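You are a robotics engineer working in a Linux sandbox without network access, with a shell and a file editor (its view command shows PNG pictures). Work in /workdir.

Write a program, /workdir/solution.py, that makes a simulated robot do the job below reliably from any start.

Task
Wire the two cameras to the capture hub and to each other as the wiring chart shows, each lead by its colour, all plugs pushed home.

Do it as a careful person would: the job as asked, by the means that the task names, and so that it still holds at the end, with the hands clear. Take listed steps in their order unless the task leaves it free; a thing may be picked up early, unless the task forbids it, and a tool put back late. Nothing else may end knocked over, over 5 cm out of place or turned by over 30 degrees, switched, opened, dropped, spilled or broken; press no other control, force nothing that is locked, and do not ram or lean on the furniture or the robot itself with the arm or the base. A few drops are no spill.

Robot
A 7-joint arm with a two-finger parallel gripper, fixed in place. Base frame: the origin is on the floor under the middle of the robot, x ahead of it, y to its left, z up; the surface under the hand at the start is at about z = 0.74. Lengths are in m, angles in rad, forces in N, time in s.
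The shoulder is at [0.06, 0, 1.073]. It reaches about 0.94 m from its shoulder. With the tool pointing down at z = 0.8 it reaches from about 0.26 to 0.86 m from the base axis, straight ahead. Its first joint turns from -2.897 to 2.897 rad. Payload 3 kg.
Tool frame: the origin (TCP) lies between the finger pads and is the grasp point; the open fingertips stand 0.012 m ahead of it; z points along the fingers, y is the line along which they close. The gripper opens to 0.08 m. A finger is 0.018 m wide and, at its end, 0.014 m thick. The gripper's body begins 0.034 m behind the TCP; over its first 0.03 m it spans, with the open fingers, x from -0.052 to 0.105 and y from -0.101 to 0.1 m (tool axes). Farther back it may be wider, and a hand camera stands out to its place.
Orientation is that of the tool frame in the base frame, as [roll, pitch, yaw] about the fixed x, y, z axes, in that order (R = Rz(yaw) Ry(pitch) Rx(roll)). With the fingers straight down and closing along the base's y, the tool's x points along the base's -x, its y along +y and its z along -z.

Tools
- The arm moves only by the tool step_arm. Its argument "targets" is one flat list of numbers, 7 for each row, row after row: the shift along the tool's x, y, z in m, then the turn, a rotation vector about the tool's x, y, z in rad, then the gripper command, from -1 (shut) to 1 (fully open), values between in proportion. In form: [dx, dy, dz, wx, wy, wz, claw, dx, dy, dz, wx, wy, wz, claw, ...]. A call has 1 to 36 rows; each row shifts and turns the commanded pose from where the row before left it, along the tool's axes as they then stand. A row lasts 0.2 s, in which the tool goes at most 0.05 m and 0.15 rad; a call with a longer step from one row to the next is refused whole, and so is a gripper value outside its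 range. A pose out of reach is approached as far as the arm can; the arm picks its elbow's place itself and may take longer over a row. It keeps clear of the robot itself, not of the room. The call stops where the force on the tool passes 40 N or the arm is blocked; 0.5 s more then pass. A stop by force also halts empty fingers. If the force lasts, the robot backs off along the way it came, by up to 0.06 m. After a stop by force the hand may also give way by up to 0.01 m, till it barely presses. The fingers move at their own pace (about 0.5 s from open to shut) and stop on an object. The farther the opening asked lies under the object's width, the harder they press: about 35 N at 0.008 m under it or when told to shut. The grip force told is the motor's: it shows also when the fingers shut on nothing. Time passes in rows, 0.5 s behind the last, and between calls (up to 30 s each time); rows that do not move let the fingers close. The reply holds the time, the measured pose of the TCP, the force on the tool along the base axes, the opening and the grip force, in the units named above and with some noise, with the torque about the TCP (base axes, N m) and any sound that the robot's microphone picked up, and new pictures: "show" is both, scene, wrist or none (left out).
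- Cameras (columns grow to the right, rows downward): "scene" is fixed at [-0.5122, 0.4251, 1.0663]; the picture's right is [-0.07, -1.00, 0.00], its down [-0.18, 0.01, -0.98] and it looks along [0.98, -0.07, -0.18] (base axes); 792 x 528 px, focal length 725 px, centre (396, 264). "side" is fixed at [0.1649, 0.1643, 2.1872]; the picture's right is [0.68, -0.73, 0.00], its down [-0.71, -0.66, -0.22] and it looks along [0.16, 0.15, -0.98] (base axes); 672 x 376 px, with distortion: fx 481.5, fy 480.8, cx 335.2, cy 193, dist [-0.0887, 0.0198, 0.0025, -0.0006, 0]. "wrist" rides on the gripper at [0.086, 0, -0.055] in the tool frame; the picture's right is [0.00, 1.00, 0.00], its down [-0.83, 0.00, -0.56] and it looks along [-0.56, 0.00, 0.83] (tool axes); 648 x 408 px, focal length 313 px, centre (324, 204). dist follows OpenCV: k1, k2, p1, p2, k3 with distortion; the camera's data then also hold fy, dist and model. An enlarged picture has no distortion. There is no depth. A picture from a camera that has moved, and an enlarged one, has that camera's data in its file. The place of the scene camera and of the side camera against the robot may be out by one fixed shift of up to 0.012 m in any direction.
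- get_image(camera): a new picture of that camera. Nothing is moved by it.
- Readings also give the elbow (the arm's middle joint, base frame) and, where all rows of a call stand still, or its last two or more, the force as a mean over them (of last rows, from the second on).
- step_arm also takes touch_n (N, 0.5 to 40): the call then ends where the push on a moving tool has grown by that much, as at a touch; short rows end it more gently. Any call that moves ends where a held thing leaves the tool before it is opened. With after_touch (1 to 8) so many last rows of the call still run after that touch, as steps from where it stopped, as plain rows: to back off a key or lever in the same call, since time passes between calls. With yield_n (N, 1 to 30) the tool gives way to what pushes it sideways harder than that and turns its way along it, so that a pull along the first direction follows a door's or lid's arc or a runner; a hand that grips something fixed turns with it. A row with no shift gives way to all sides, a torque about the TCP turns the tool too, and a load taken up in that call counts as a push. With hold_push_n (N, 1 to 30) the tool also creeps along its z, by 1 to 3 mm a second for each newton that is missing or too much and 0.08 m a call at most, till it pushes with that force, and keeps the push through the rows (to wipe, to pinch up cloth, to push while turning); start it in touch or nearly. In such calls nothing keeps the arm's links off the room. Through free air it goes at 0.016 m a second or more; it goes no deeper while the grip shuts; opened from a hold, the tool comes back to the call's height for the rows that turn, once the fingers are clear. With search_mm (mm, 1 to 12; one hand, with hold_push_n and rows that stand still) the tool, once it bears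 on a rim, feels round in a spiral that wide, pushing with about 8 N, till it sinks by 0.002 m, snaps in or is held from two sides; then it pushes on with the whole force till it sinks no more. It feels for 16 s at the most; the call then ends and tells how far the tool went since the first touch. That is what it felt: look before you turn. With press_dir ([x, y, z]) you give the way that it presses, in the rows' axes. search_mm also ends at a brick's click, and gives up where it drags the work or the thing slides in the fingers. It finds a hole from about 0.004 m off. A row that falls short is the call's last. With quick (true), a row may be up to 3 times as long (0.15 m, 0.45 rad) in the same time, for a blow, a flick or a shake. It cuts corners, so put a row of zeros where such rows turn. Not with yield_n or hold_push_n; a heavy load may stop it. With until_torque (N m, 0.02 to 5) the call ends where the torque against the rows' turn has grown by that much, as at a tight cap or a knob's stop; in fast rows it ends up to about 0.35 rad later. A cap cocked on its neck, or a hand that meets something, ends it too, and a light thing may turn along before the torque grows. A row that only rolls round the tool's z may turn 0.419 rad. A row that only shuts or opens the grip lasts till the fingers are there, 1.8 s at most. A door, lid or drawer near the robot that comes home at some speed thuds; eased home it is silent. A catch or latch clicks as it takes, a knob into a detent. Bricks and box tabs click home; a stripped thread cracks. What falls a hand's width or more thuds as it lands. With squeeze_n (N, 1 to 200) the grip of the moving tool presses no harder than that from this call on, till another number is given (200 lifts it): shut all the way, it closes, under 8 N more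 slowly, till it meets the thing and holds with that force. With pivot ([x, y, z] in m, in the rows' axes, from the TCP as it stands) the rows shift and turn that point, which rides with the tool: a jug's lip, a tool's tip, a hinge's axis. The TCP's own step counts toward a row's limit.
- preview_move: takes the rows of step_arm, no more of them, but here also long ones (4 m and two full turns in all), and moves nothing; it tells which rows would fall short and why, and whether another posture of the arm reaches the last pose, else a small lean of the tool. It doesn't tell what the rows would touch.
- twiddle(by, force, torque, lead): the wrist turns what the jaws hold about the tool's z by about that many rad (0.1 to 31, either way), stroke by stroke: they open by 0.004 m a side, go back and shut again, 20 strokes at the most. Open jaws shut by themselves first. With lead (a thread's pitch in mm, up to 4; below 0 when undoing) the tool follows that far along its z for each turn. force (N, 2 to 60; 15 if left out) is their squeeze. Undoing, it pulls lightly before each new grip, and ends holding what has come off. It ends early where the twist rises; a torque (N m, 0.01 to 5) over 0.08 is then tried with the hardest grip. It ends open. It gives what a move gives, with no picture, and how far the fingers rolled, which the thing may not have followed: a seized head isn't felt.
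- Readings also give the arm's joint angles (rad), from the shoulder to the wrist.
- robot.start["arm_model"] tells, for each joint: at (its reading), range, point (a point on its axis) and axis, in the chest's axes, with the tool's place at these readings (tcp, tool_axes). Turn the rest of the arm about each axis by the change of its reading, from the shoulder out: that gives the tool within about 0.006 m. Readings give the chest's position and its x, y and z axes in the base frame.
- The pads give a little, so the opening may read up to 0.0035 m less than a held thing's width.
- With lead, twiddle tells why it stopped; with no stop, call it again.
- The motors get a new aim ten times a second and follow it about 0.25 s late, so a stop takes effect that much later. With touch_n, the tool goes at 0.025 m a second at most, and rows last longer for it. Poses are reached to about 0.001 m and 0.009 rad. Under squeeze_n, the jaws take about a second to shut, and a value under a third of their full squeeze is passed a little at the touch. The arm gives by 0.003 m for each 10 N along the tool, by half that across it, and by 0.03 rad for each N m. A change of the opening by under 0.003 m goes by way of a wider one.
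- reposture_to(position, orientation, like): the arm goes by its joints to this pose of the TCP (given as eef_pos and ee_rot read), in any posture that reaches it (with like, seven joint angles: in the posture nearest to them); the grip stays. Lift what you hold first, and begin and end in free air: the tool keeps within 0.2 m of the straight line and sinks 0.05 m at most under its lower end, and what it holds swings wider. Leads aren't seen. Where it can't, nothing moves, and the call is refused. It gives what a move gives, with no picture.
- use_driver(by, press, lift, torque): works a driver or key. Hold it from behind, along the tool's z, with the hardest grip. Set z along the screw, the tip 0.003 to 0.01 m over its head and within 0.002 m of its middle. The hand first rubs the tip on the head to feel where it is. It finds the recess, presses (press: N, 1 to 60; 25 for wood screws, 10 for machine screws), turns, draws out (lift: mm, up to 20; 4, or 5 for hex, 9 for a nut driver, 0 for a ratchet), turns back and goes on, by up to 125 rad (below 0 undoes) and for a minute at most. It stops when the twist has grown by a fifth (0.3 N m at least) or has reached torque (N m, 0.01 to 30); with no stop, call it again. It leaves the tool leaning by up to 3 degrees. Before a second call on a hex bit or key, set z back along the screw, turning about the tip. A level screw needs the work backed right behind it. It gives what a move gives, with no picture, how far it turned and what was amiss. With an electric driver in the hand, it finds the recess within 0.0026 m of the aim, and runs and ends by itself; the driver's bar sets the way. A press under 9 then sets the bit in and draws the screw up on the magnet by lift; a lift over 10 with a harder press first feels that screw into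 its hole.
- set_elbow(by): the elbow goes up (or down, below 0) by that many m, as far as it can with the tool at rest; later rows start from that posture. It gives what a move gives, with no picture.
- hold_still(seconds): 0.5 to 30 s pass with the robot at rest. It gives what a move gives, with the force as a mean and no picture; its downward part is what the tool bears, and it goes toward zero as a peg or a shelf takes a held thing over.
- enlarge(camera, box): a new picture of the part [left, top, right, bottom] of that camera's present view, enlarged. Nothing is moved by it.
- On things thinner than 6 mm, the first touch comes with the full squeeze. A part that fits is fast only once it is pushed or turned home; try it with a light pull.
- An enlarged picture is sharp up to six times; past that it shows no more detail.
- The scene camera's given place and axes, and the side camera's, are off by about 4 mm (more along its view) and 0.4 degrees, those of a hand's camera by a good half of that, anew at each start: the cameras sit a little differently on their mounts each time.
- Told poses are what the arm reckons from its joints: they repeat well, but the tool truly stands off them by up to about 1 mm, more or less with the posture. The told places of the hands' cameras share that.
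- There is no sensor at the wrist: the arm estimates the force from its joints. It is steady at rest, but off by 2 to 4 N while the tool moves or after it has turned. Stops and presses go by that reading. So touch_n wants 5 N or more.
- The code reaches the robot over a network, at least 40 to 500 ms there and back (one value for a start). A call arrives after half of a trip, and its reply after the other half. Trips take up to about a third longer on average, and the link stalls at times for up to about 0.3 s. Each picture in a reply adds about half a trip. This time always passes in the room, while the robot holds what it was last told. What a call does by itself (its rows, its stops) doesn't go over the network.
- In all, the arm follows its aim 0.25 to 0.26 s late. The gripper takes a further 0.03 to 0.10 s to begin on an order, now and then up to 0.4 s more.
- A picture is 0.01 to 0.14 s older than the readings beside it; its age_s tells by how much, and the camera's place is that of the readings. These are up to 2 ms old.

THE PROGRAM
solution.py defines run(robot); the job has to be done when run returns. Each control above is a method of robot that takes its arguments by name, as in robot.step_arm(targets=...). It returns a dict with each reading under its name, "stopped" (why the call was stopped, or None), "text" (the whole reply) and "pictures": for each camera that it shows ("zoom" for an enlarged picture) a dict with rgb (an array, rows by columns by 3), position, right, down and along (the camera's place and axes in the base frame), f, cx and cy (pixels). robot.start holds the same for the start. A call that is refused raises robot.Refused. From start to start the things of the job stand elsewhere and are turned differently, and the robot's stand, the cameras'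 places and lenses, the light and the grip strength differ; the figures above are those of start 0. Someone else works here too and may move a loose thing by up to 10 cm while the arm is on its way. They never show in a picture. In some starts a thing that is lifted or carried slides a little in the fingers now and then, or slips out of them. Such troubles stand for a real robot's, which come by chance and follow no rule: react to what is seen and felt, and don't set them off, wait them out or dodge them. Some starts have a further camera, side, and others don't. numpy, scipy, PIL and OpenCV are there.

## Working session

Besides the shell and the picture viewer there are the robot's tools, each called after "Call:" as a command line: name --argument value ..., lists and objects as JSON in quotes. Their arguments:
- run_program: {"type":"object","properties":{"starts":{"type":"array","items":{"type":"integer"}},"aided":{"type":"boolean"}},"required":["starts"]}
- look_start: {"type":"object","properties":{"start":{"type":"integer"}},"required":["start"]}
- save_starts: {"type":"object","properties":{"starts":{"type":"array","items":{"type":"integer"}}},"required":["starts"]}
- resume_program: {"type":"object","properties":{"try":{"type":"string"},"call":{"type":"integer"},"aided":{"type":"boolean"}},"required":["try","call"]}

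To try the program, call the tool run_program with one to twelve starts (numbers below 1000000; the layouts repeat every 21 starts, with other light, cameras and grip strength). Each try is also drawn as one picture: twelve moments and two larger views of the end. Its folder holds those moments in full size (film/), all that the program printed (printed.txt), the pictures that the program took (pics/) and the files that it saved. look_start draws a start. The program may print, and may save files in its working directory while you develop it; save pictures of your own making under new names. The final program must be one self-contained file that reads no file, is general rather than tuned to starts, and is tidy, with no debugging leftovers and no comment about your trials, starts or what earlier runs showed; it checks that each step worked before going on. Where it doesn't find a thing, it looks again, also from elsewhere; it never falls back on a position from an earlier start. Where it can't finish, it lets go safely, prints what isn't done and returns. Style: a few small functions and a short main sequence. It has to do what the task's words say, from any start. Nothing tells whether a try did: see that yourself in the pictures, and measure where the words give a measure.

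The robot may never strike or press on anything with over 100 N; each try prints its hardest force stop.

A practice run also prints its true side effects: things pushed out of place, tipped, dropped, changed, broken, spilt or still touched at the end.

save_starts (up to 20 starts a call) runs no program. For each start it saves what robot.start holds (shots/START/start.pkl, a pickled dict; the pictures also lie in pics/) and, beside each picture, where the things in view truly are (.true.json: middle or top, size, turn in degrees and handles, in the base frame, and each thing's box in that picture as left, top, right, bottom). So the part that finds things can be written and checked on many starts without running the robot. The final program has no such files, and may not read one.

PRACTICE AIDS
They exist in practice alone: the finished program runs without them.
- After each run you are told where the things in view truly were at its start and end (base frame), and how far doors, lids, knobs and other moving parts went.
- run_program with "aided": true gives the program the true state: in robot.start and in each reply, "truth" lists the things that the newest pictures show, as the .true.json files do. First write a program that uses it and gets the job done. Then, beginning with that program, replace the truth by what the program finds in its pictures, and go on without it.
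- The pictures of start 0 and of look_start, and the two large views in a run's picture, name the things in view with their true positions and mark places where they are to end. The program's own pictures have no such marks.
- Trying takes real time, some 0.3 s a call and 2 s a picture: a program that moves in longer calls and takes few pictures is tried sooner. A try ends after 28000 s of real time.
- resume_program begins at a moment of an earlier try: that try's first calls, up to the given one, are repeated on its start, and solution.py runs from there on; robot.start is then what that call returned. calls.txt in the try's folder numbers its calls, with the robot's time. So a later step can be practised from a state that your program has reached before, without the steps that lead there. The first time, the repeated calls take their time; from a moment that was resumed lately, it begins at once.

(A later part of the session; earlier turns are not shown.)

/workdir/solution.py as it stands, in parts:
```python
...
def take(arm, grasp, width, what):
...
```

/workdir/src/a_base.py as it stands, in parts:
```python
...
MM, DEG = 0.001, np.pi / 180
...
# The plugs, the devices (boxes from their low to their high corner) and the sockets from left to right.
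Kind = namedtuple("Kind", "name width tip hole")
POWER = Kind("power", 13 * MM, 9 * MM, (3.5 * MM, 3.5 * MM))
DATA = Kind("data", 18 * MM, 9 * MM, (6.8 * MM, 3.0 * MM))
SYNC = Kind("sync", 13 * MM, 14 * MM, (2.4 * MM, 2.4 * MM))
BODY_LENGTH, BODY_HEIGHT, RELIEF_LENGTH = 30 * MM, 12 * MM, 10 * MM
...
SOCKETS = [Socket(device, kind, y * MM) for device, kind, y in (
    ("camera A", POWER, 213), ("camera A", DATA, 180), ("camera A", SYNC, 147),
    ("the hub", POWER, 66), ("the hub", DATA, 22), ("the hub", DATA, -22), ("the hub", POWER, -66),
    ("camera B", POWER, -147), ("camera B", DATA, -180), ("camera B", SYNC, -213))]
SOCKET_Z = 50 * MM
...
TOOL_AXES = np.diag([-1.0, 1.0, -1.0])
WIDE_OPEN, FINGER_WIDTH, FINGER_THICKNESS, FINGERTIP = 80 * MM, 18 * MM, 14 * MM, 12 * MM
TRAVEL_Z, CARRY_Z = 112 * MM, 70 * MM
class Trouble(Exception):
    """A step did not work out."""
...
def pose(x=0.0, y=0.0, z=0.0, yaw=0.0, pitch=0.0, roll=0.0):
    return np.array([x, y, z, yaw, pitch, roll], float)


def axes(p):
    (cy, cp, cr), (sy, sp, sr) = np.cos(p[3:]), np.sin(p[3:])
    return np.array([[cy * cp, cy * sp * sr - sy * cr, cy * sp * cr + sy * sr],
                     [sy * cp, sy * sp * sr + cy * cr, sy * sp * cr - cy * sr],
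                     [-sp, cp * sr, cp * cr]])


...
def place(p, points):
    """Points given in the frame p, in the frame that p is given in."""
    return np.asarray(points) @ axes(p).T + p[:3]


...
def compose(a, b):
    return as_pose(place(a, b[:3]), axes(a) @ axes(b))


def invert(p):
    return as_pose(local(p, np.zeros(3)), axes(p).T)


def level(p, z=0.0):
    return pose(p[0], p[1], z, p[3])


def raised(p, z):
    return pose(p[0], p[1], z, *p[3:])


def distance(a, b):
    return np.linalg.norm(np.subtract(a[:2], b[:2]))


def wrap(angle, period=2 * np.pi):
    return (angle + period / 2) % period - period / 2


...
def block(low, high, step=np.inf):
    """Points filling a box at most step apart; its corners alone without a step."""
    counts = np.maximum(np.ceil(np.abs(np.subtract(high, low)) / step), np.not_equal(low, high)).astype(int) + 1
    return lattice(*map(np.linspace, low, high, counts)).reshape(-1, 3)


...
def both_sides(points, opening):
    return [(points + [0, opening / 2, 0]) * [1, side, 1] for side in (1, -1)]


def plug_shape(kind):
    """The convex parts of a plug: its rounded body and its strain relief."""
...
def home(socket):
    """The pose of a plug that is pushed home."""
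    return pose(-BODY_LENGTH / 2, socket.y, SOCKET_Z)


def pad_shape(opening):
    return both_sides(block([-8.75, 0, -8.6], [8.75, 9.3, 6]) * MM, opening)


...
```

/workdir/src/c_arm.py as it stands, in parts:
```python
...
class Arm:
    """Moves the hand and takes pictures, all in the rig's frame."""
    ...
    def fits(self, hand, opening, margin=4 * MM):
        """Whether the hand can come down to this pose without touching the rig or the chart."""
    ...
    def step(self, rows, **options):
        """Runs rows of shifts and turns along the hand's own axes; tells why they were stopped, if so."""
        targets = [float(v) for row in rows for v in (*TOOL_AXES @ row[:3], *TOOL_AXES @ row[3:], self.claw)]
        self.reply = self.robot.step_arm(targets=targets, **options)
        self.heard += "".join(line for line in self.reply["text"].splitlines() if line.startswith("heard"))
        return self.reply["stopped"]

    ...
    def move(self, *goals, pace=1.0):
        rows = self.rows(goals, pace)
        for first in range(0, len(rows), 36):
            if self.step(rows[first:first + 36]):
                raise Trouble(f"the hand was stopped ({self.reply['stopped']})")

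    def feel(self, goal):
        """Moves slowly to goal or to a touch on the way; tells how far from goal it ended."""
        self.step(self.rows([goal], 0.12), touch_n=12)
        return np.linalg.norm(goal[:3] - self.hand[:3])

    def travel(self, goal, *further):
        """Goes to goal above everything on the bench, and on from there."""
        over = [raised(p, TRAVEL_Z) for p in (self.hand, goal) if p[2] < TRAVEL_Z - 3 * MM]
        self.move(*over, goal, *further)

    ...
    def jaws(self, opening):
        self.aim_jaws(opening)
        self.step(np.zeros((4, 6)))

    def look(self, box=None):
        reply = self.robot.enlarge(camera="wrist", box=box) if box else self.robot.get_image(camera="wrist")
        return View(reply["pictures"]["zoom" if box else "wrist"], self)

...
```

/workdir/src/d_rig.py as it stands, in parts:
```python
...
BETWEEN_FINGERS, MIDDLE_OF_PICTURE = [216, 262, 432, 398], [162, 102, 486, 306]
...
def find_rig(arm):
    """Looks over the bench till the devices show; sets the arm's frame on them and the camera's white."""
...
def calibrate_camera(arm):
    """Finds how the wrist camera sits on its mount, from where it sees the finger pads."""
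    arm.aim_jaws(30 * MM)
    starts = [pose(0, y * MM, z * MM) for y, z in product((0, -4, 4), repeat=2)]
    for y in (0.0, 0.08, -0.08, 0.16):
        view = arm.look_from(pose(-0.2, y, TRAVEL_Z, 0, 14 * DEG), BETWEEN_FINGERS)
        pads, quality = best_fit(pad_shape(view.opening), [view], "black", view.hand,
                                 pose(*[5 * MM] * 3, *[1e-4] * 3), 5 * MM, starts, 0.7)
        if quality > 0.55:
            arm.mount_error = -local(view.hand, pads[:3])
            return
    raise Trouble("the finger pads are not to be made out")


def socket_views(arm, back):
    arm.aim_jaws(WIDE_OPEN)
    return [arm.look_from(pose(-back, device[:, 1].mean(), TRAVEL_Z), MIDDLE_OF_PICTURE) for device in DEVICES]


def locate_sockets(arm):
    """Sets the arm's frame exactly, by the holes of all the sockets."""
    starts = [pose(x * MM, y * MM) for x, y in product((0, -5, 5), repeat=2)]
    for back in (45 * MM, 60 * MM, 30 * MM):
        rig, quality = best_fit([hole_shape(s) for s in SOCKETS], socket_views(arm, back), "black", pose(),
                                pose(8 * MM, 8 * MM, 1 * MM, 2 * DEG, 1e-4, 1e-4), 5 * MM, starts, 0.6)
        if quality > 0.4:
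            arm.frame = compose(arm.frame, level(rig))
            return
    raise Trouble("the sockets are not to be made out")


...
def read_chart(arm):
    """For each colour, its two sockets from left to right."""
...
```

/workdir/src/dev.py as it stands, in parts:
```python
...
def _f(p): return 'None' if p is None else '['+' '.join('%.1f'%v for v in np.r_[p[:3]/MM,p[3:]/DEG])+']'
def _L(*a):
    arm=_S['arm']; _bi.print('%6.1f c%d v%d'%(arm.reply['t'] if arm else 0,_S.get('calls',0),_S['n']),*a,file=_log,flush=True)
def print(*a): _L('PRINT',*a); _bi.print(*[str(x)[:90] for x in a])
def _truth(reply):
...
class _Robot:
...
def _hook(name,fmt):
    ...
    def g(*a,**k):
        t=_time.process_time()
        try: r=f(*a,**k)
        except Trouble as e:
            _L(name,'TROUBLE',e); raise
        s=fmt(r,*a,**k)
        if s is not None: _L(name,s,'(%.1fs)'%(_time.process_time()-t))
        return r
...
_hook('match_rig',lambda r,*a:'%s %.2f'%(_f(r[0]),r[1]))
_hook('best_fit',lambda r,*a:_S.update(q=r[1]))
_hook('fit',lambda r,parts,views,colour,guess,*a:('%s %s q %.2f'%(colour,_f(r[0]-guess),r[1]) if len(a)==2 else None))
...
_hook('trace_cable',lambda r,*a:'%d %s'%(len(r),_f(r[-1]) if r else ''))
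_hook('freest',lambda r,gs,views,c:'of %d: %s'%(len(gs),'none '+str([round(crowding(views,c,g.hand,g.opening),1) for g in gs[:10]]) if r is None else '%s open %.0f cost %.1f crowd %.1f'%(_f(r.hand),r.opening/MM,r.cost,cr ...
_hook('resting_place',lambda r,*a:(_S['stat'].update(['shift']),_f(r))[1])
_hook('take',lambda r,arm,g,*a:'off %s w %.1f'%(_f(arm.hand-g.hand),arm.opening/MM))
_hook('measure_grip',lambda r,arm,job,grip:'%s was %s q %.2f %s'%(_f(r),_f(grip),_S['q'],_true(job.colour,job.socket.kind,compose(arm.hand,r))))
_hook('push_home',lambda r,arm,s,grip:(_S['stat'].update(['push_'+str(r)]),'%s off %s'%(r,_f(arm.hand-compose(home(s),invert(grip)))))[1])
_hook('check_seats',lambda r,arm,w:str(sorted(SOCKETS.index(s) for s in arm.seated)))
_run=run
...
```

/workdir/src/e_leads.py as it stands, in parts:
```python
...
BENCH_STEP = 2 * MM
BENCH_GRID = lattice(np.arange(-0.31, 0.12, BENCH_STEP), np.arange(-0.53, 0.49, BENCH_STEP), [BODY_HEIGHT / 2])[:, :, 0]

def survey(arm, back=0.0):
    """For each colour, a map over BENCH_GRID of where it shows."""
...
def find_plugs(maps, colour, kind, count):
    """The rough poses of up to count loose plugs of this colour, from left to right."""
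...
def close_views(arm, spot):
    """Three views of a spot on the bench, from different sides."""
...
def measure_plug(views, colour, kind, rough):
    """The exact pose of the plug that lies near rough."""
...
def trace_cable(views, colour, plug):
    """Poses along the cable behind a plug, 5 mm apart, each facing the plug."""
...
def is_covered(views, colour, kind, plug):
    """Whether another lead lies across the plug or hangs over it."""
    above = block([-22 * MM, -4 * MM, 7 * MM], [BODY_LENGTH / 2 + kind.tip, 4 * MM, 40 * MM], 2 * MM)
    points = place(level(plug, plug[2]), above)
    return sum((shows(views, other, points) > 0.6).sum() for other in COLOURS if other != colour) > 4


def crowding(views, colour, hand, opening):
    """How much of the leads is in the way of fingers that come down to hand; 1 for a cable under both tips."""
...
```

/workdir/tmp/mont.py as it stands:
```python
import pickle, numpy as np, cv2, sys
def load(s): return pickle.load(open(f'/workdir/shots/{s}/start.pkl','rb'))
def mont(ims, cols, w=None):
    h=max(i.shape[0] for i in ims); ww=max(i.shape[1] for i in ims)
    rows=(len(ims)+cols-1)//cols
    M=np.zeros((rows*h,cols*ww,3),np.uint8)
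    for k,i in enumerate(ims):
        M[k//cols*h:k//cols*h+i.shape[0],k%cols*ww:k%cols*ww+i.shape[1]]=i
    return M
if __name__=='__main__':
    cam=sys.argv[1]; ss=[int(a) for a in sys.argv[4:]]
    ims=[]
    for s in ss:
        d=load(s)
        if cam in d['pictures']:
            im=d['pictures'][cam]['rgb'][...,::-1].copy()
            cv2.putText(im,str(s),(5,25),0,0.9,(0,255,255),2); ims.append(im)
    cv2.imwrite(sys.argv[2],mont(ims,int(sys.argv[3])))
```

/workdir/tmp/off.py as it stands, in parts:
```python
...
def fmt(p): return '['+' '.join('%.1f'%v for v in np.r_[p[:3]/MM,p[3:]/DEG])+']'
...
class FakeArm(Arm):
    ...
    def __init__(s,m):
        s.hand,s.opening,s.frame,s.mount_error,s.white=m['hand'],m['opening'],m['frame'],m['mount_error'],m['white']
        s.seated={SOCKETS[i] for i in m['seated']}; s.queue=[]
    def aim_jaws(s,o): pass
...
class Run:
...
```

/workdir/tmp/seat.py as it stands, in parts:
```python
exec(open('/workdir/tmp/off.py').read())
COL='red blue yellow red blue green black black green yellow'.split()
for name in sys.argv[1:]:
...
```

View /workdir/tmp/a.png

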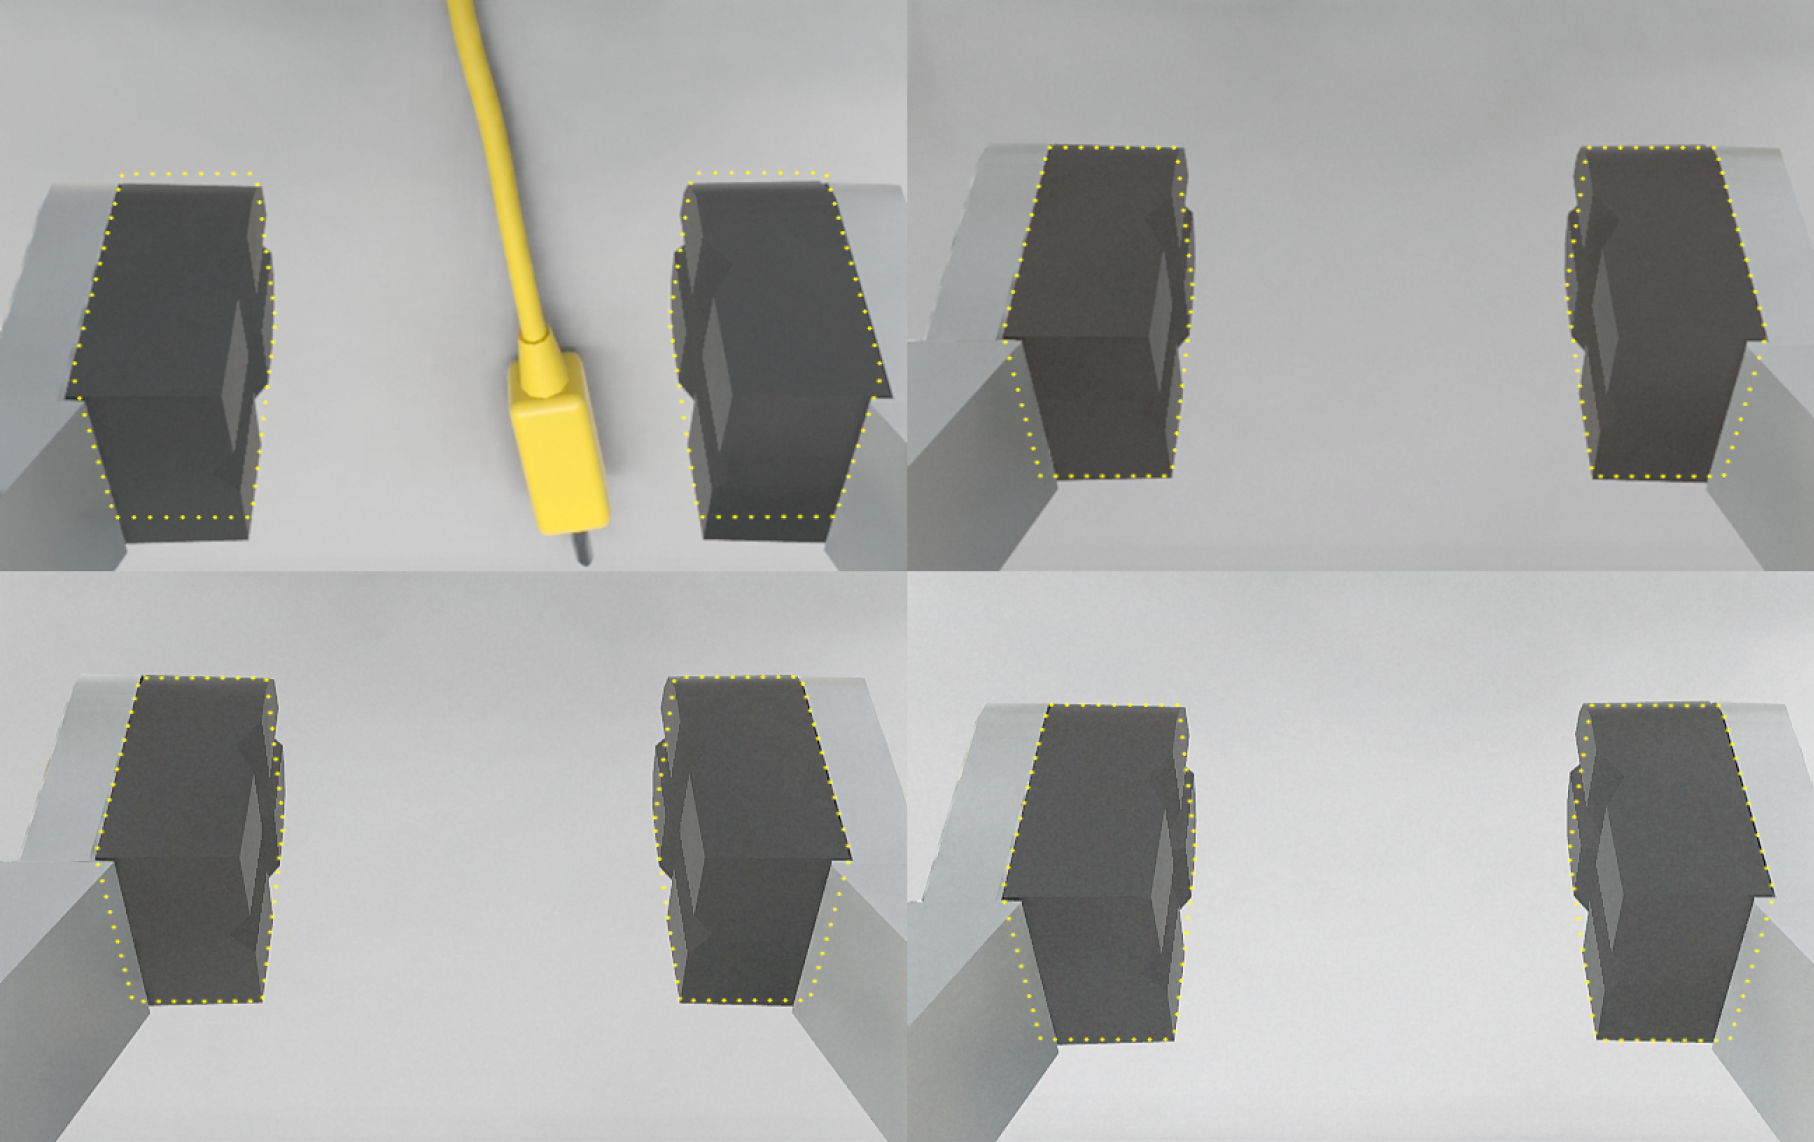

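```bash
cd /workdir && python - <<'EOF'
import re
def sub(f,a,b,n=1):
    s=open(f).read(); assert a in s,(f,a); open(f,'w').write(s.replace(a,b,n))
A='src/a_base.py'
sub(A,'''Kind = namedtuple("Kind", "name width tip hole")
POWER = Kind("power", 13 * MM, 9 * MM, (3.5 * MM, 3.5 * MM))
DATA = Kind("data", 18 * MM, 9 * MM, (6.8 * MM, 3.0 * MM))
SYNC = Kind("sync", 13 * MM, 14 * MM, (2.4 * MM, 2.4 * MM))''','''Kind = namedtuple("Kind", "name width tip hole cable")
POWER = Kind("power", 13 * MM, 9 * MM, (3.5 * MM, 3.5 * MM), 0.29)
DATA = Kind("data", 18 * MM, 9 * MM, (6.8 * MM, 3.0 * MM), 0.29)
SYNC = Kind("sync", 13 * MM, 14 * MM, (2.4 * MM, 2.4 * MM), 0.5)''')
sub(A,'''    return both_sides(block([-8.75, 0, -8.6], [8.75, 9.3, 6]) * MM, opening)''',
'''    back, top = block([-8.75, -0.2, -8.6], [-8.75, 9.4, 6]), block([-8.75, 0.3, 6], [8.75, 7.9, 6.3])
    return both_sides(back * MM, opening) + both_sides(top * MM, opening)''')
D='src/d_rig.py'
sub(D,'''starts = [pose(0, y * MM, z * MM) for y, z in product((0, -4, 4), repeat=2)]''','''starts = [pose(0, y * MM, z * MM) for y, z in product((0, -4, 4), (0, -3, 3, -6, 6))]''')
sub(D,'''*[1e-4] * 3), 5 * MM, starts, 0.7)''','''*[1e-4] * 3), 4 * MM, starts, 0.9)''')
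sub(D,'''pose(8 * MM, 8 * MM, 1 * MM, 2 * DEG''','''pose(8 * MM, 8 * MM, 3 * MM, 2 * DEG''')
sub(D,'''            arm.frame = compose(arm.frame, level(rig))
''','''            arm.frame = compose(arm.frame, level(rig))
            arm.mount_error[2] -= rig[2]
''')
sub(D,'"""Sets the arm\'s frame exactly, by the holes of all the sockets."""','"""Sets the arm\'s frame and the camera\'s height exactly, by the holes of all the sockets."""')
sub('src/e_leads.py','np.arange(-0.53, 0.49, BENCH_STEP)','np.arange(-0.53, 0.47, BENCH_STEP)')
EOF
cat > src/f_plan.py <<'EOF'


# ---------------------------------------------------------------- choosing what to do

Grasp = namedtuple("Grasp", "cost hand opening spot")
Job = namedtuple("Job", "colour plug socket shift_only")


def under_loop(sockets, spot):
    """Whether a spot lies where a lead will hang between these sockets."""
    return spot[0] > -0.175 and sockets[-1].y - 35 * MM < spot[1] < sockets[0].y + 35 * MM


def under_seated_loop(arm, wiring, spot):
    return any(under_loop(sockets, spot) for sockets in wiring.values() if arm.seated.issuperset(sockets))


def cable_needed(a, b):
    """About how much cable it takes to join the tails of two plugs."""
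    chord = np.subtract(*(place(p, [-BODY_LENGTH / 2 - RELIEF_LENGTH, 0, 0]) for p in (b, a)))
    bends = np.abs(wrap(np.array([a[3] + np.pi, b[3]]) - np.arctan2(chord[1], chord[0])))
    return np.linalg.norm(chord) + 25 * MM * (bends - np.sin(bends)).sum()


def tilted_over(spot, tilt, tip_z):
    """The hand, tilted forward, with the middle of its fingertips over spot and their lowest edge at tip_z."""
    return compose(pose(spot[0], spot[1], tip_z + FINGER_WIDTH / 2 * np.sin(tilt), spot[3], -tilt), pose(z=FINGERTIP))


def body_grasps(arm, plug, socket):
    """The ways to take a plug by its body that also serve to push it into the socket."""
    opening, unrolled = socket.kind.width + 10 * MM, pose(*plug[:5])
    grasps = []
    for tilt, back in product(np.arange(0, 25, 6) * DEG, (3 * MM, 7 * MM)):
        spot = compose(unrolled, pose(3 * MM * np.sin(tilt) - back))
        hand = tilted_over(spot, tilt, max(spot[2] - 5 * MM, 1.3 * MM))
        pushing = compose(home(socket), compose(invert(unrolled), hand))
        stretch = max(arm.stretch(hand), arm.stretch(pushing), 0)
        if stretch < 1 and -30 * DEG < pushing[4] < 12 * DEG and arm.fits(hand, opening):
            grasps.append(Grasp(tilt / (12 * DEG) + 2 * stretch + back / (8 * MM), hand, opening, spot))
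    return grasps


def cable_grasps(arm, wiring, path):
    """The ways to pinch a cable: best near its plug, square to it, and not inside a hanging loop."""
    grasps = []
    for (k, spot), yaw, tilt in product(list(enumerate(path))[2::2], np.arange(-105, 106, 15) * DEG, (0, 12 * DEG, 24 * DEG)):
        twist = abs(wrap(yaw - spot[3], np.pi))
        hand, opening = tilted_over(pose(*spot[:3], yaw), tilt, 1.3 * MM), 15 * MM + 22 * MM * np.tan(twist)
        if spot[2] < 12 * MM and twist < 58 * DEG and arm.fits(hand, opening):
            cost = k / 8 + (twist / (35 * DEG)) ** 2 + tilt / (24 * DEG) + 3 * under_seated_loop(arm, wiring, spot)
            grasps.append(Grasp(cost, hand, opening, spot))
    return grasps


def freest(grasps, views, colour):
    """The best of the grasps whose fingers have room, or None."""
    rated = [(crowding(views, colour, g.hand, g.opening), g) for g in sorted(grasps, key=lambda g: g.cost)[:80]]
    return min((pair for pair in rated if pair[0] < 3), key=lambda pair: 2 * pair[0] + pair[1].cost, default=[None])[-1]


def clutter(maps, colour, plug):
    """How much of the leads lies where a plug at this pose would be taken; 1 for one cable across."""
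    cells = (place(plug, block([-0.028, -0.028, 0], [0.028, 0.028, 0], BENCH_STEP)) - BENCH_GRID[0, 0]) / BENCH_STEP
    return sum(ndimage.map_coordinates(image, cells.T[:2], order=0).sum() * (0.4 if c == colour else 1)
               for c, image in maps.items()) / 56


def resting_place(arm, wiring, maps, job, plug, grasp):
    """Where the hand, holding the cable, should lay the plug: clear of all loops and easy to take."""
    anchors = [home(socket) for socket in wiring[job.colour] if socket in arm.seated]
    places = []
    for x, y, yaw in product(np.arange(-0.21, -0.1, 0.02), np.arange(-0.38, 0.37, 0.02), np.arange(-80, 81, 20) * DEG):
        target = pose(x, y, BODY_HEIGHT / 2, yaw)
        if (distance(target, plug) > 30 * MM and not under_loop(SOCKETS, target)
                and all(cable_needed(anchor, target) < job.socket.kind.cable - 50 * MM for anchor in anchors)):
            effort = distance(target, plug) / 0.06 + (abs(yaw - plug[3]) + abs(yaw) / 2) / (90 * DEG)
            places.append((effort + 2.5 * clutter(maps, job.colour, target), target))
    flip = np.pi * round((grasp.hand[3] - grasp.spot[3]) / np.pi)
    held_at = compose(invert(level(plug)), level(grasp.spot))
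    for _, target in sorted(places, key=lambda entry: entry[0]):
        spot = compose(target, held_at)
        spot[3] = grasp.hand[3] + wrap(spot[3] + flip - grasp.hand[3])
        hand = tilted_over(spot, -grasp.hand[4], 3 * MM)
        if arm.fits(hand, 30 * MM) and body_grasps(arm, target, job.socket):
            return hand
    raise Trouble(f"there is no place to lay the {job.colour} plug")


def jobs_for(colour, sockets, plugs):
    """The lead's loose plugs, each with its socket; the one that pulls the cable straightest goes first."""
    if len(plugs) < 2:
        return [Job(colour, p, min(sockets, key=lambda s: distance(home(s), p)), False) for p in plugs]
    jobs = [Job(colour, plug, socket, False) for plug, socket in zip(plugs, sockets)]
    return jobs[::-1] if distance(home(sockets[1]), plugs[0]) > distance(home(sockets[0]), plugs[1]) else jobs


def next_job(arm, wiring, maps, tally):
    """Goes on with a lead that is begun, else with the one that has the fewest plugs in its way; the widest comes last.

    Before a lead is begun, other plugs are shifted from under its loop, and its own second plug away from the devices.
    """
    empty = {colour: [s for s in sockets if s not in arm.seated] for colour, sockets in wiring.items()}
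    jobs = {c: jobs_for(c, sockets, find_plugs(maps, c, sockets[0].kind, len(sockets))) for c, sockets in empty.items() if sockets}
    if not any(jobs.values()):
        raise Trouble("no loose plug is to be seen")

    def in_the_way(colour):
        others = [job for c in jobs if c != colour for job in jobs[c] if under_loop(wiring[colour], job.plug)]
        own = [job for job in jobs[colour][1:] if job.plug[0] > -60 * MM]
        return [job for job in others + own if len(empty[colour]) == 2 and tally["shifts", job.colour] + tally["setbacks", job.colour] < 5]

    def drawback(colour):
        left, right = wiring[colour]
        unseen = len(empty[colour]) - len(jobs[colour])
        return (len(in_the_way(colour)) + 8 * (left.y - right.y > 0.25) + 2 * tally["setbacks", colour] + 3 * unseen
                - 12 * (len(empty[colour]) == 1))

    colour = min((c for c in jobs if jobs[c]), key=drawback)
    return next((job._replace(shift_only=True) for job in in_the_way(colour)), jobs[colour][0])
EOF
cat > src/g_work.py <<'EOF'


# ---------------------------------------------------------------- handling the leads

def check_hold(arm, width, what):
    if not width - 3 * MM < arm.opening < width + 1.5 * MM:
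        raise Trouble(f"the fingers do not hold the {what}")


def close_on(arm, hand, opening, what):
    arm.aim_jaws(opening)
    arm.travel(hand + pose(z=28 * MM))
    if arm.feel(hand) > 5 * MM:
        raise Trouble(f"something keeps the fingers off the {what}")
    arm.jaws(0)


def let_go(arm):
    """Opens the fingers just enough to free what they hold, and lifts them away."""
    if arm.claw == -1:
        arm.jaws(max(arm.opening + 5 * MM, 14 * MM))
    arm.move(raised(arm.hand, max(arm.hand[2], TRAVEL_Z)))


def shift_plug(arm, wiring, maps, views, job, plug):
    """Draws a plug out by its cable and lays it where the hand has room."""
    grasp = freest(cable_grasps(arm, wiring, trace_cable(views, job.colour, plug)), views, job.colour)
    if grasp is None:
        raise Trouble(f"the {job.colour} cable cannot be reached")
    target = resting_place(arm, wiring, maps, job, plug, grasp)
    close_on(arm, grasp.hand, grasp.opening, f"{job.colour} cable")
    check_hold(arm, 4 * MM, f"{job.colour} cable")
    # Low, the plug slides out from under what covers it; but low fingers would catch in a hanging loop.
    lifted = arm.hand + pose(z=6 * MM)
    drawn = lifted + pose(*axes(grasp.spot) @ [-50 * MM, 0, 0])
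    for path in ([lifted, drawn, drawn + pose(z=10 * MM), raised(target, 30 * MM)],
                 [raised(lifted, 30 * MM), raised(target, 30 * MM)],
                 [raised(lifted, 85 * MM), raised(target, 85 * MM), raised(target, 30 * MM)]):
        way = np.vstack([np.linspace(a, b, 6) for a, b in zip(path, path[1:])])
        if all(arm.fits(hand, 4 * MM) and not under_seated_loop(arm, wiring, hand) for hand in way):
            break
    arm.move(*path, pace=0.5)
    arm.feel(target)
    let_go(arm)


def measure_grip(arm, job, grip):
    """Holds the plug over the bare bench in front of its socket; tells its pose in the hand."""
    starts = [pose(x * MM, 0, z * MM, 0, pitch) for pitch, x, z in product((0, 0.25, -0.25), (0, -6, 6), (0, -4))]
    for x, y in ((-0.14, 0), (-0.16, 0.02)):
        arm.move(pose(x, job.socket.y + y, CARRY_Z - grip[2]))
        check_hold(arm, job.socket.kind.width, f"{job.colour} plug")
        view = arm.look(BETWEEN_FINGERS)
        plug, quality = best_fit(plug_shape(job.socket.kind), [view], job.colour, compose(view.hand, grip),
                                 pose(6 * MM, 0.7 * MM, 4 * MM, 2 * DEG, 12 * DEG, 1 * DEG), 3 * MM, starts, 0.75)
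        if quality > 0.4:
            return compose(invert(view.hand), plug) * [1, 1, 1, 1, 1, 0]
    raise Trouble(f"the {job.colour} plug is not to be made out in the hand")


def press(arm, search_mm):
    """Feels the held plug into the socket before it and presses till it sinks no more."""
    arm.step(np.zeros((2, 6)), hold_push_n=25, search_mm=search_mm, press_dir=(TOOL_AXES @ axes(arm.hand)[0]).tolist())


def push_home(arm, socket, grip):
    """Sets the held plug before its socket and presses it in; tells whether it snapped home."""
    goal = compose(home(socket), invert(grip))
    if arm.stretch(goal) > 1.2 or not -32 * DEG < goal[4] < 14 * DEG:
        raise Trouble("the plug sits askew in the fingers")
    before = goal - pose(socket.kind.tip + 10 * MM)
    above = before + pose(-10 * MM, 0, CARRY_Z - SOCKET_Z)
    arm.move(above, before)
    snaps = arm.heard.count("snap")
    arm.feel(goal - pose(socket.kind.tip + 1.5 * MM))
    press(arm, 5)
    if arm.heard.count("snap") > snaps and arm.hand[0] > goal[0] - 3 * MM:
        return True
    arm.move(before, above, pace=0.4)
    return False


def plug_in(arm, job, plug, grasp):
    close_on(arm, grasp.hand, grasp.opening, f"{job.colour} plug")
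    check_hold(arm, job.socket.kind.width, f"{job.colour} plug")
    grip = compose(invert(arm.hand), pose(*plug[:5])) * [1, 0, 1, 0, 1, 0]
    lifted = raised(arm.hand, CARRY_Z - grip[2])
    arm.move(lifted, lifted - pose(max(lifted[0] + 60 * MM, 0)), pace=0.7)
    for _ in range(3):
        grip = measure_grip(arm, job, grip)
        if push_home(arm, job.socket, grip):
            arm.seated.add(job.socket)
            return let_go(arm)
    raise Trouble(f"the {job.colour} plug does not go into {job.socket.device}")


def press_again(arm, socket, plug):
    """Takes a plug that sits loose in its socket by the strain relief, straightens it and presses it home."""
    for tilt in np.arange(0, 25, 6) * DEG:
        behind = pose(-BODY_LENGTH / 2 - 2.5 * MM - FINGER_WIDTH / 2 * np.cos(tilt))
        straight = tilted_over(compose(home(socket), behind) + pose(plug[0] - home(socket)[0]), tilt, SOCKET_Z - 6 * MM)
        if arm.stretch(straight + pose(10 * MM)) < 0.5:
            break
    neck = compose(plug, behind)
    close_on(arm, straight + pose(0, neck[1] - socket.y, neck[2] - SOCKET_Z), 17 * MM, "loose plug")
    arm.feel(straight)
    press(arm, 2)
    let_go(arm)


def back_off(arm):
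    """Lays down whatever the hand still holds, clear of the loops, and lifts the hand away."""
    try:
        if arm.claw == -1 and arm.opening > 9 * MM and arm.hand[2] > 30 * MM:
            spot = pose(min(arm.hand[0], -0.185), *arm.hand[1:4])
            arm.move(spot, raised(spot, 40 * MM), pace=0.5)
            arm.feel(raised(spot, FINGERTIP + 3 * MM))
        let_go(arm)
    except Trouble as trouble:
        print(f"While backing off, {trouble}.")
        arm.jaws(arm.opening + 8 * MM)


def loose_seats(arm, wiring, tolerance):
    """Looks at the seated plugs; strikes off those that are gone, and tells the poses of those that sit loose."""
    views, loose = socket_views(arm, 45 * MM), {}
    starts = [pose(x * MM, 0, 0, yaw) for x, yaw in product((0, -4, -8), (0, 0.15, -0.15))]
    arm.heard = ""
    for colour, sockets in wiring.items():
        for socket in arm.seated.intersection(sockets):
            shape = [part - [BODY_LENGTH / 2, 0, 0] for part in plug_shape(socket.kind)]
            view = min(views, key=lambda v: abs(v.eye[1] - socket.y))
            front, quality = best_fit(shape, [view], colour, pose(0, socket.y, SOCKET_Z),
                                      pose(8 * MM, 1 * MM, 0.15 * MM, 8 * DEG, 3 * DEG, 2 * DEG), 3 * MM, starts, 0.75)
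            if quality < 0.4:
                arm.seated.remove(socket)
            elif 9 * MM * abs(front[3]) - front[0] > tolerance:
                loose[socket] = compose(front, pose(-BODY_LENGTH / 2))
    return loose


def secure_seats(arm, wiring):
    """Presses home again whatever has worked loose; tells the sockets whose plugs stay loose."""
    for tolerance in (0.8 * MM, 1.3 * MM, 1.3 * MM):
        loose = loose_seats(arm, wiring, tolerance)
        if not loose:
            return []
        for socket, plug in loose.items():
            press_again(arm, socket, plug)
    return list(loose_seats(arm, wiring, 1.8 * MM))


def do_job(arm, wiring, maps, job, tally):
    """Plugs in the job's plug if it can be taken where it lies, else shifts it."""
    kind = job.socket.kind
    views = close_views(arm, job.plug)
    plug = measure_plug(views, job.colour, kind, job.plug)
    awkward = (job.shift_only or tally["setbacks", job.colour] > 1 + 2 * tally["shifts", job.colour]
               or kind is DATA and abs(plug[5]) > 30 * DEG or is_covered(views, job.colour, kind, plug))
    grasp = None if awkward else freest(body_grasps(arm, plug, job.socket), views, job.colour)
    if grasp:
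        plug_in(arm, job, plug, grasp)
    else:
        tally["shifts", job.colour] += 1
        shift_plug(arm, wiring, maps, views, job, plug)


def connect_leads(arm, wiring):
    """Works on one plug after the other, looking over the bench anew before each."""
    tally = Counter()
    while tally["jobs"] < 70 and tally["setbacks"] < 20:
        colour, tally["jobs"] = None, tally["jobs"] + 1
        try:
            if len(arm.seated) == len(SOCKETS) or "pop" in arm.heard:
                still_loose = secure_seats(arm, wiring)
                if len(arm.seated) == len(SOCKETS):
                    return arm.seated.difference_update(still_loose)
            maps = survey(arm, back=tally["setbacks", None] % 3 * 0.03)
            job = next_job(arm, wiring, maps, tally)
            colour = job.colour
            do_job(arm, wiring, maps, job, tally)
        except Trouble as trouble:
            print(f"Trying again: {trouble}.")
            tally.update(["setbacks", ("setbacks", colour)])
            back_off(arm)


def run(robot):
    arm = Arm(robot)
    try:
        find_rig(arm)
        calibrate_camera(arm)
        locate_sockets(arm)
        connect_leads(arm, read_chart(arm))
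    except (Trouble, robot.Refused) as trouble:
        print(f"Giving up: {trouble}.")
    back_off(arm)
    missing = [f"a {s.kind.name} socket of {s.device}" for s in SOCKETS if s not in arm.seated]
    print("Not wired: " + ", ".join(missing) + "." if missing else "All ten plugs are home.")
EOF
python - <<'EOF'
s=open('/workdir/src/dev.py').read()
import re
s=re.sub(r"_hook\('fit'.*\n","",s)
s=s.replace("_hook('best_fit',lambda r,*a:_S.update(q=r[1]))","_hook('best_fit',lambda r,parts,views,colour,guess,slack,*a:(_S.update(q=r[1]),'seat %s y%.0f %s q %.2f'%(colour,guess[1]/MM,_f(r[0]-guess),r[1]) if abs(slack[2]-0.15*MM)<1e-9 else None)[1])")
s=s.replace("_hook('take',lambda r,arm,g,*a:'off %s w %.1f'%(_f(arm.hand-g.hand),arm.opening/MM))","_hook('close_on',lambda r,arm,hand,*a:'off %s w %.1f'%(_f(arm.hand-hand),arm.opening/MM))\n_hook('press_again',lambda r,arm,s,p:(_S['stat'].update(['again']),str(SOCKETS.index(s)))[1])")
s=s.replace("_hook('check_seats',lambda r,arm,w:str(sorted(SOCKETS.index(s) for s in arm.seated)))","_hook('loose_seats',lambda r,arm,w,t:'%s loose %s'%(sorted(SOCKETS.index(s) for s in arm.seated),sorted(SOCKETS.index(s) for s in r)))")
s=s.replace("str([round(crowding(views,c,g.hand,g.opening),1) for g in gs[:10]])","' '.join('%.1f'%crowding(views,c,g.hand,g.opening) for g in gs[:10])")
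s=s.replace("_L('PRINT',*a); _bi.print(*[str(x)[:90] for x in a])","_L('PRINT',*a); _S['p']=_S.get('p',0)+1; (_S['p']<6 or not a[0].startswith('Try')) and _bi.print(*[str(x)[:90] for x in a])")
open('/workdir/src/dev.py','w').write(s)
EOF
cat > tmp/t3.py <<'EOF'
exec(open('/workdir/tmp/off.py').read())
import time
W={}
for i,c in enumerate('red blue yellow red blue green black black green yellow'.split()): W.setdefault(c,[]).append(SOCKETS[i])
bf=best_fit
for s in (1,2,4,5):
    R=Run('009_start%d'%s); a=R.arm(1); a.queue=[R.view(1)]
    def best_fit(*x):
        r=bf(*x); print('   ',x[2],fmt(r[0]-x[3]),'%.2f'%r[1]); return r
    calibrate_camera(a); print(s,a.mount_error/MM)
    for k in (2,3,4): R.meta[k]['mount_error']=a.mount_error.copy()
    a.frame=R.meta[2]['frame']; a.queue=[R.view(k) for k in (2,3,4)]; locate_sockets(a); print(a.mount_error/MM,fmt(a.frame))
    k0={1:106,2:116,4:106,5:112}[s]
    for k in range(k0,k0+3):
        m=R.meta[k]; m['hand']=compose(invert(a.frame),compose(m['frame'],m['hand'])); m['frame']=a.frame; m['mount_error']=a.mount_error
    b=R.arm(k0); b.queue=[R.view(k) for k in range(k0,k0+3)]; print([SOCKETS.index(x) for x in loose_seats(b,W,0.8*MM)])
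EOF
python tmp/t3.py
```

```text
    black [-0.8 1.6 5.2 0.0 0.0 -0.0] 0.69
1 [ 2.   -1.61 -4.87]
    black [-2.6 -3.5 0.4 0.0 -0.0 -0.0] 0.91
[ 2.   -1.61 -5.28] [477.3 591.1 740.0 45.0 -0.0 0.0]
    red [0.5 0.4 0.0 -0.4 -0.2 -0.0] 0.94
    red [-0.0 0.2 0.0 -1.9 -0.3 0.1] 0.95
    blue [0.1 0.3 0.0 0.0 -0.4 -0.1] 0.94
    blue [-3.2 0.3 0.0 -1.9 -1.5 0.1] 0.94
    yellow [1.0 -0.1 -0.0 0.1 0.2 0.0] 0.95
    yellow [0.4 -0.0 -0.0 0.2 0.0 -0.0] 0.95
    green [0.6 -0.0 0.0 0.1 -0.4 0.1] 0.94
    green [0.5 0.2 0.0 -1.7 -0.3 -0.1] 0.94
    black [1.2 -0.3 0.0 0.8 -0.4 -0.1] 0.74
    black [0.5 0.1 -0.0 -0.1 -0.3 0.1] 0.78
[4]
    black [0.6 0.7 -0.1 -0.0 0.0 0.0] 0.67
2 [-0.59 -0.66 -0.08]
    black [-1.1 -1.5 -0.2 -0.1 -0.0 0.0] 0.90
[-0.59 -0.66  0.09] [441.5 555.3 740.0 44.9 -0.0 0.0]
    red [0.8 0.8 0.0 -4.3 0.2 0.0] 0.95
    red [0.9 0.2 0.0 0.2 0.4 -0.2] 0.94
    blue [-0.1 0.3 0.0 -1.0 -0.9 -0.1] 0.94
    blue [1.1 0.4 0.0 -0.9 -0.1 -0.2] 0.95
    yellow [0.9 -0.1 -0.0 -0.1 0.1 -0.1] 0.94
    yellow [0.8 -0.1 -0.0 0.6 0.2 0.1] 0.95
    green [1.3 0.2 -0.0 0.5 0.4 0.0] 0.94
    green [-1.5 -0.3 -0.0 1.2 -0.8 0.0] 0.94
    black [1.8 -0.1 0.0 1.1 -0.3 -0.1] 0.74
    black [1.6 0.0 0.0 -0.3 -0.5 0.2] 0.81
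[8]
    black [-1.9 0.6 -2.5 -0.0 0.0 0.0] 0.69
4 [ 1.29 -0.62  2.88]
    black [0.0 -1.6 1.2 0.0 -0.0 -0.0] 0.86
[ 1.29 -0.62  1.71] [442.4 556.1 740.0 45.0 -0.0 0.0]
    red [0.4 0.2 0.0 -3.2 -0.1 0.1] 0.94
    red [0.2 -0.3 -0.0 -0.0 0.0 -0.0] 0.94
    blue [-0.5 -0.0 -0.0 -1.7 -0.3 -0.0] 0.94
    blue [0.1 0.0 0.0 -2.7 -0.4 -0.1] 0.94
    yellow [-0.6 -0.5 0.0 0.2 -0.4 -0.2] 0.95
    yellow [-0.1 -0.3 -0.0 0.5 0.1 -0.0] 0.94
    green [0.4 -0.1 -0.0 0.1 -0.3 -0.1] 0.93
    green [-0.2 -0.8 -0.0 1.9 -0.1 0.2] 0.94
    black [1.1 -0.3 0.0 0.9 -0.6 -0.2] 0.79
    black [0.2 -0.5 -0.0 0.2 -0.6 0.1] 0.86
[]
    black [-0.4 1.2 0.3 0.0 0.0 -0.0] 0.69
5 [ 0.43 -1.23 -0.18]
    black [-0.9 -0.1 -0.1 -0.5 -0.0 0.0] 0.93
[ 0.43 -1.23 -0.11] [477.4 590.5 740.0 45.0 -0.0 0.0]
    red [0.2 0.2 0.0 -0.3 0.0 0.0] 0.95
    red [-1.7 -0.3 -0.0 3.0 -0.7 0.2] 0.94
    blue [-3.1 0.3 -0.0 -0.6 -1.2 -0.0] 0.93
    blue [0.2 0.2 0.0 -0.3 -0.3 -0.1] 0.94
    yellow [0.2 -0.1 0.0 0.9 -0.4 -0.0] 0.95
    yellow [1.3 -0.1 0.0 0.1 -0.1 0.1] 0.95
    green [0.5 -0.1 -0.0 0.3 -0.0 -0.1] 0.93
    green [0.4 -0.2 -0.0 0.6 -0.3 0.0] 0.94
    black [1.7 -0.1 0.0 1.6 -0.5 -0.2] 0.75
    black [0.9 0.1 0.0 -0.3 -0.1 0.1] 0.76
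[0, 1]
```

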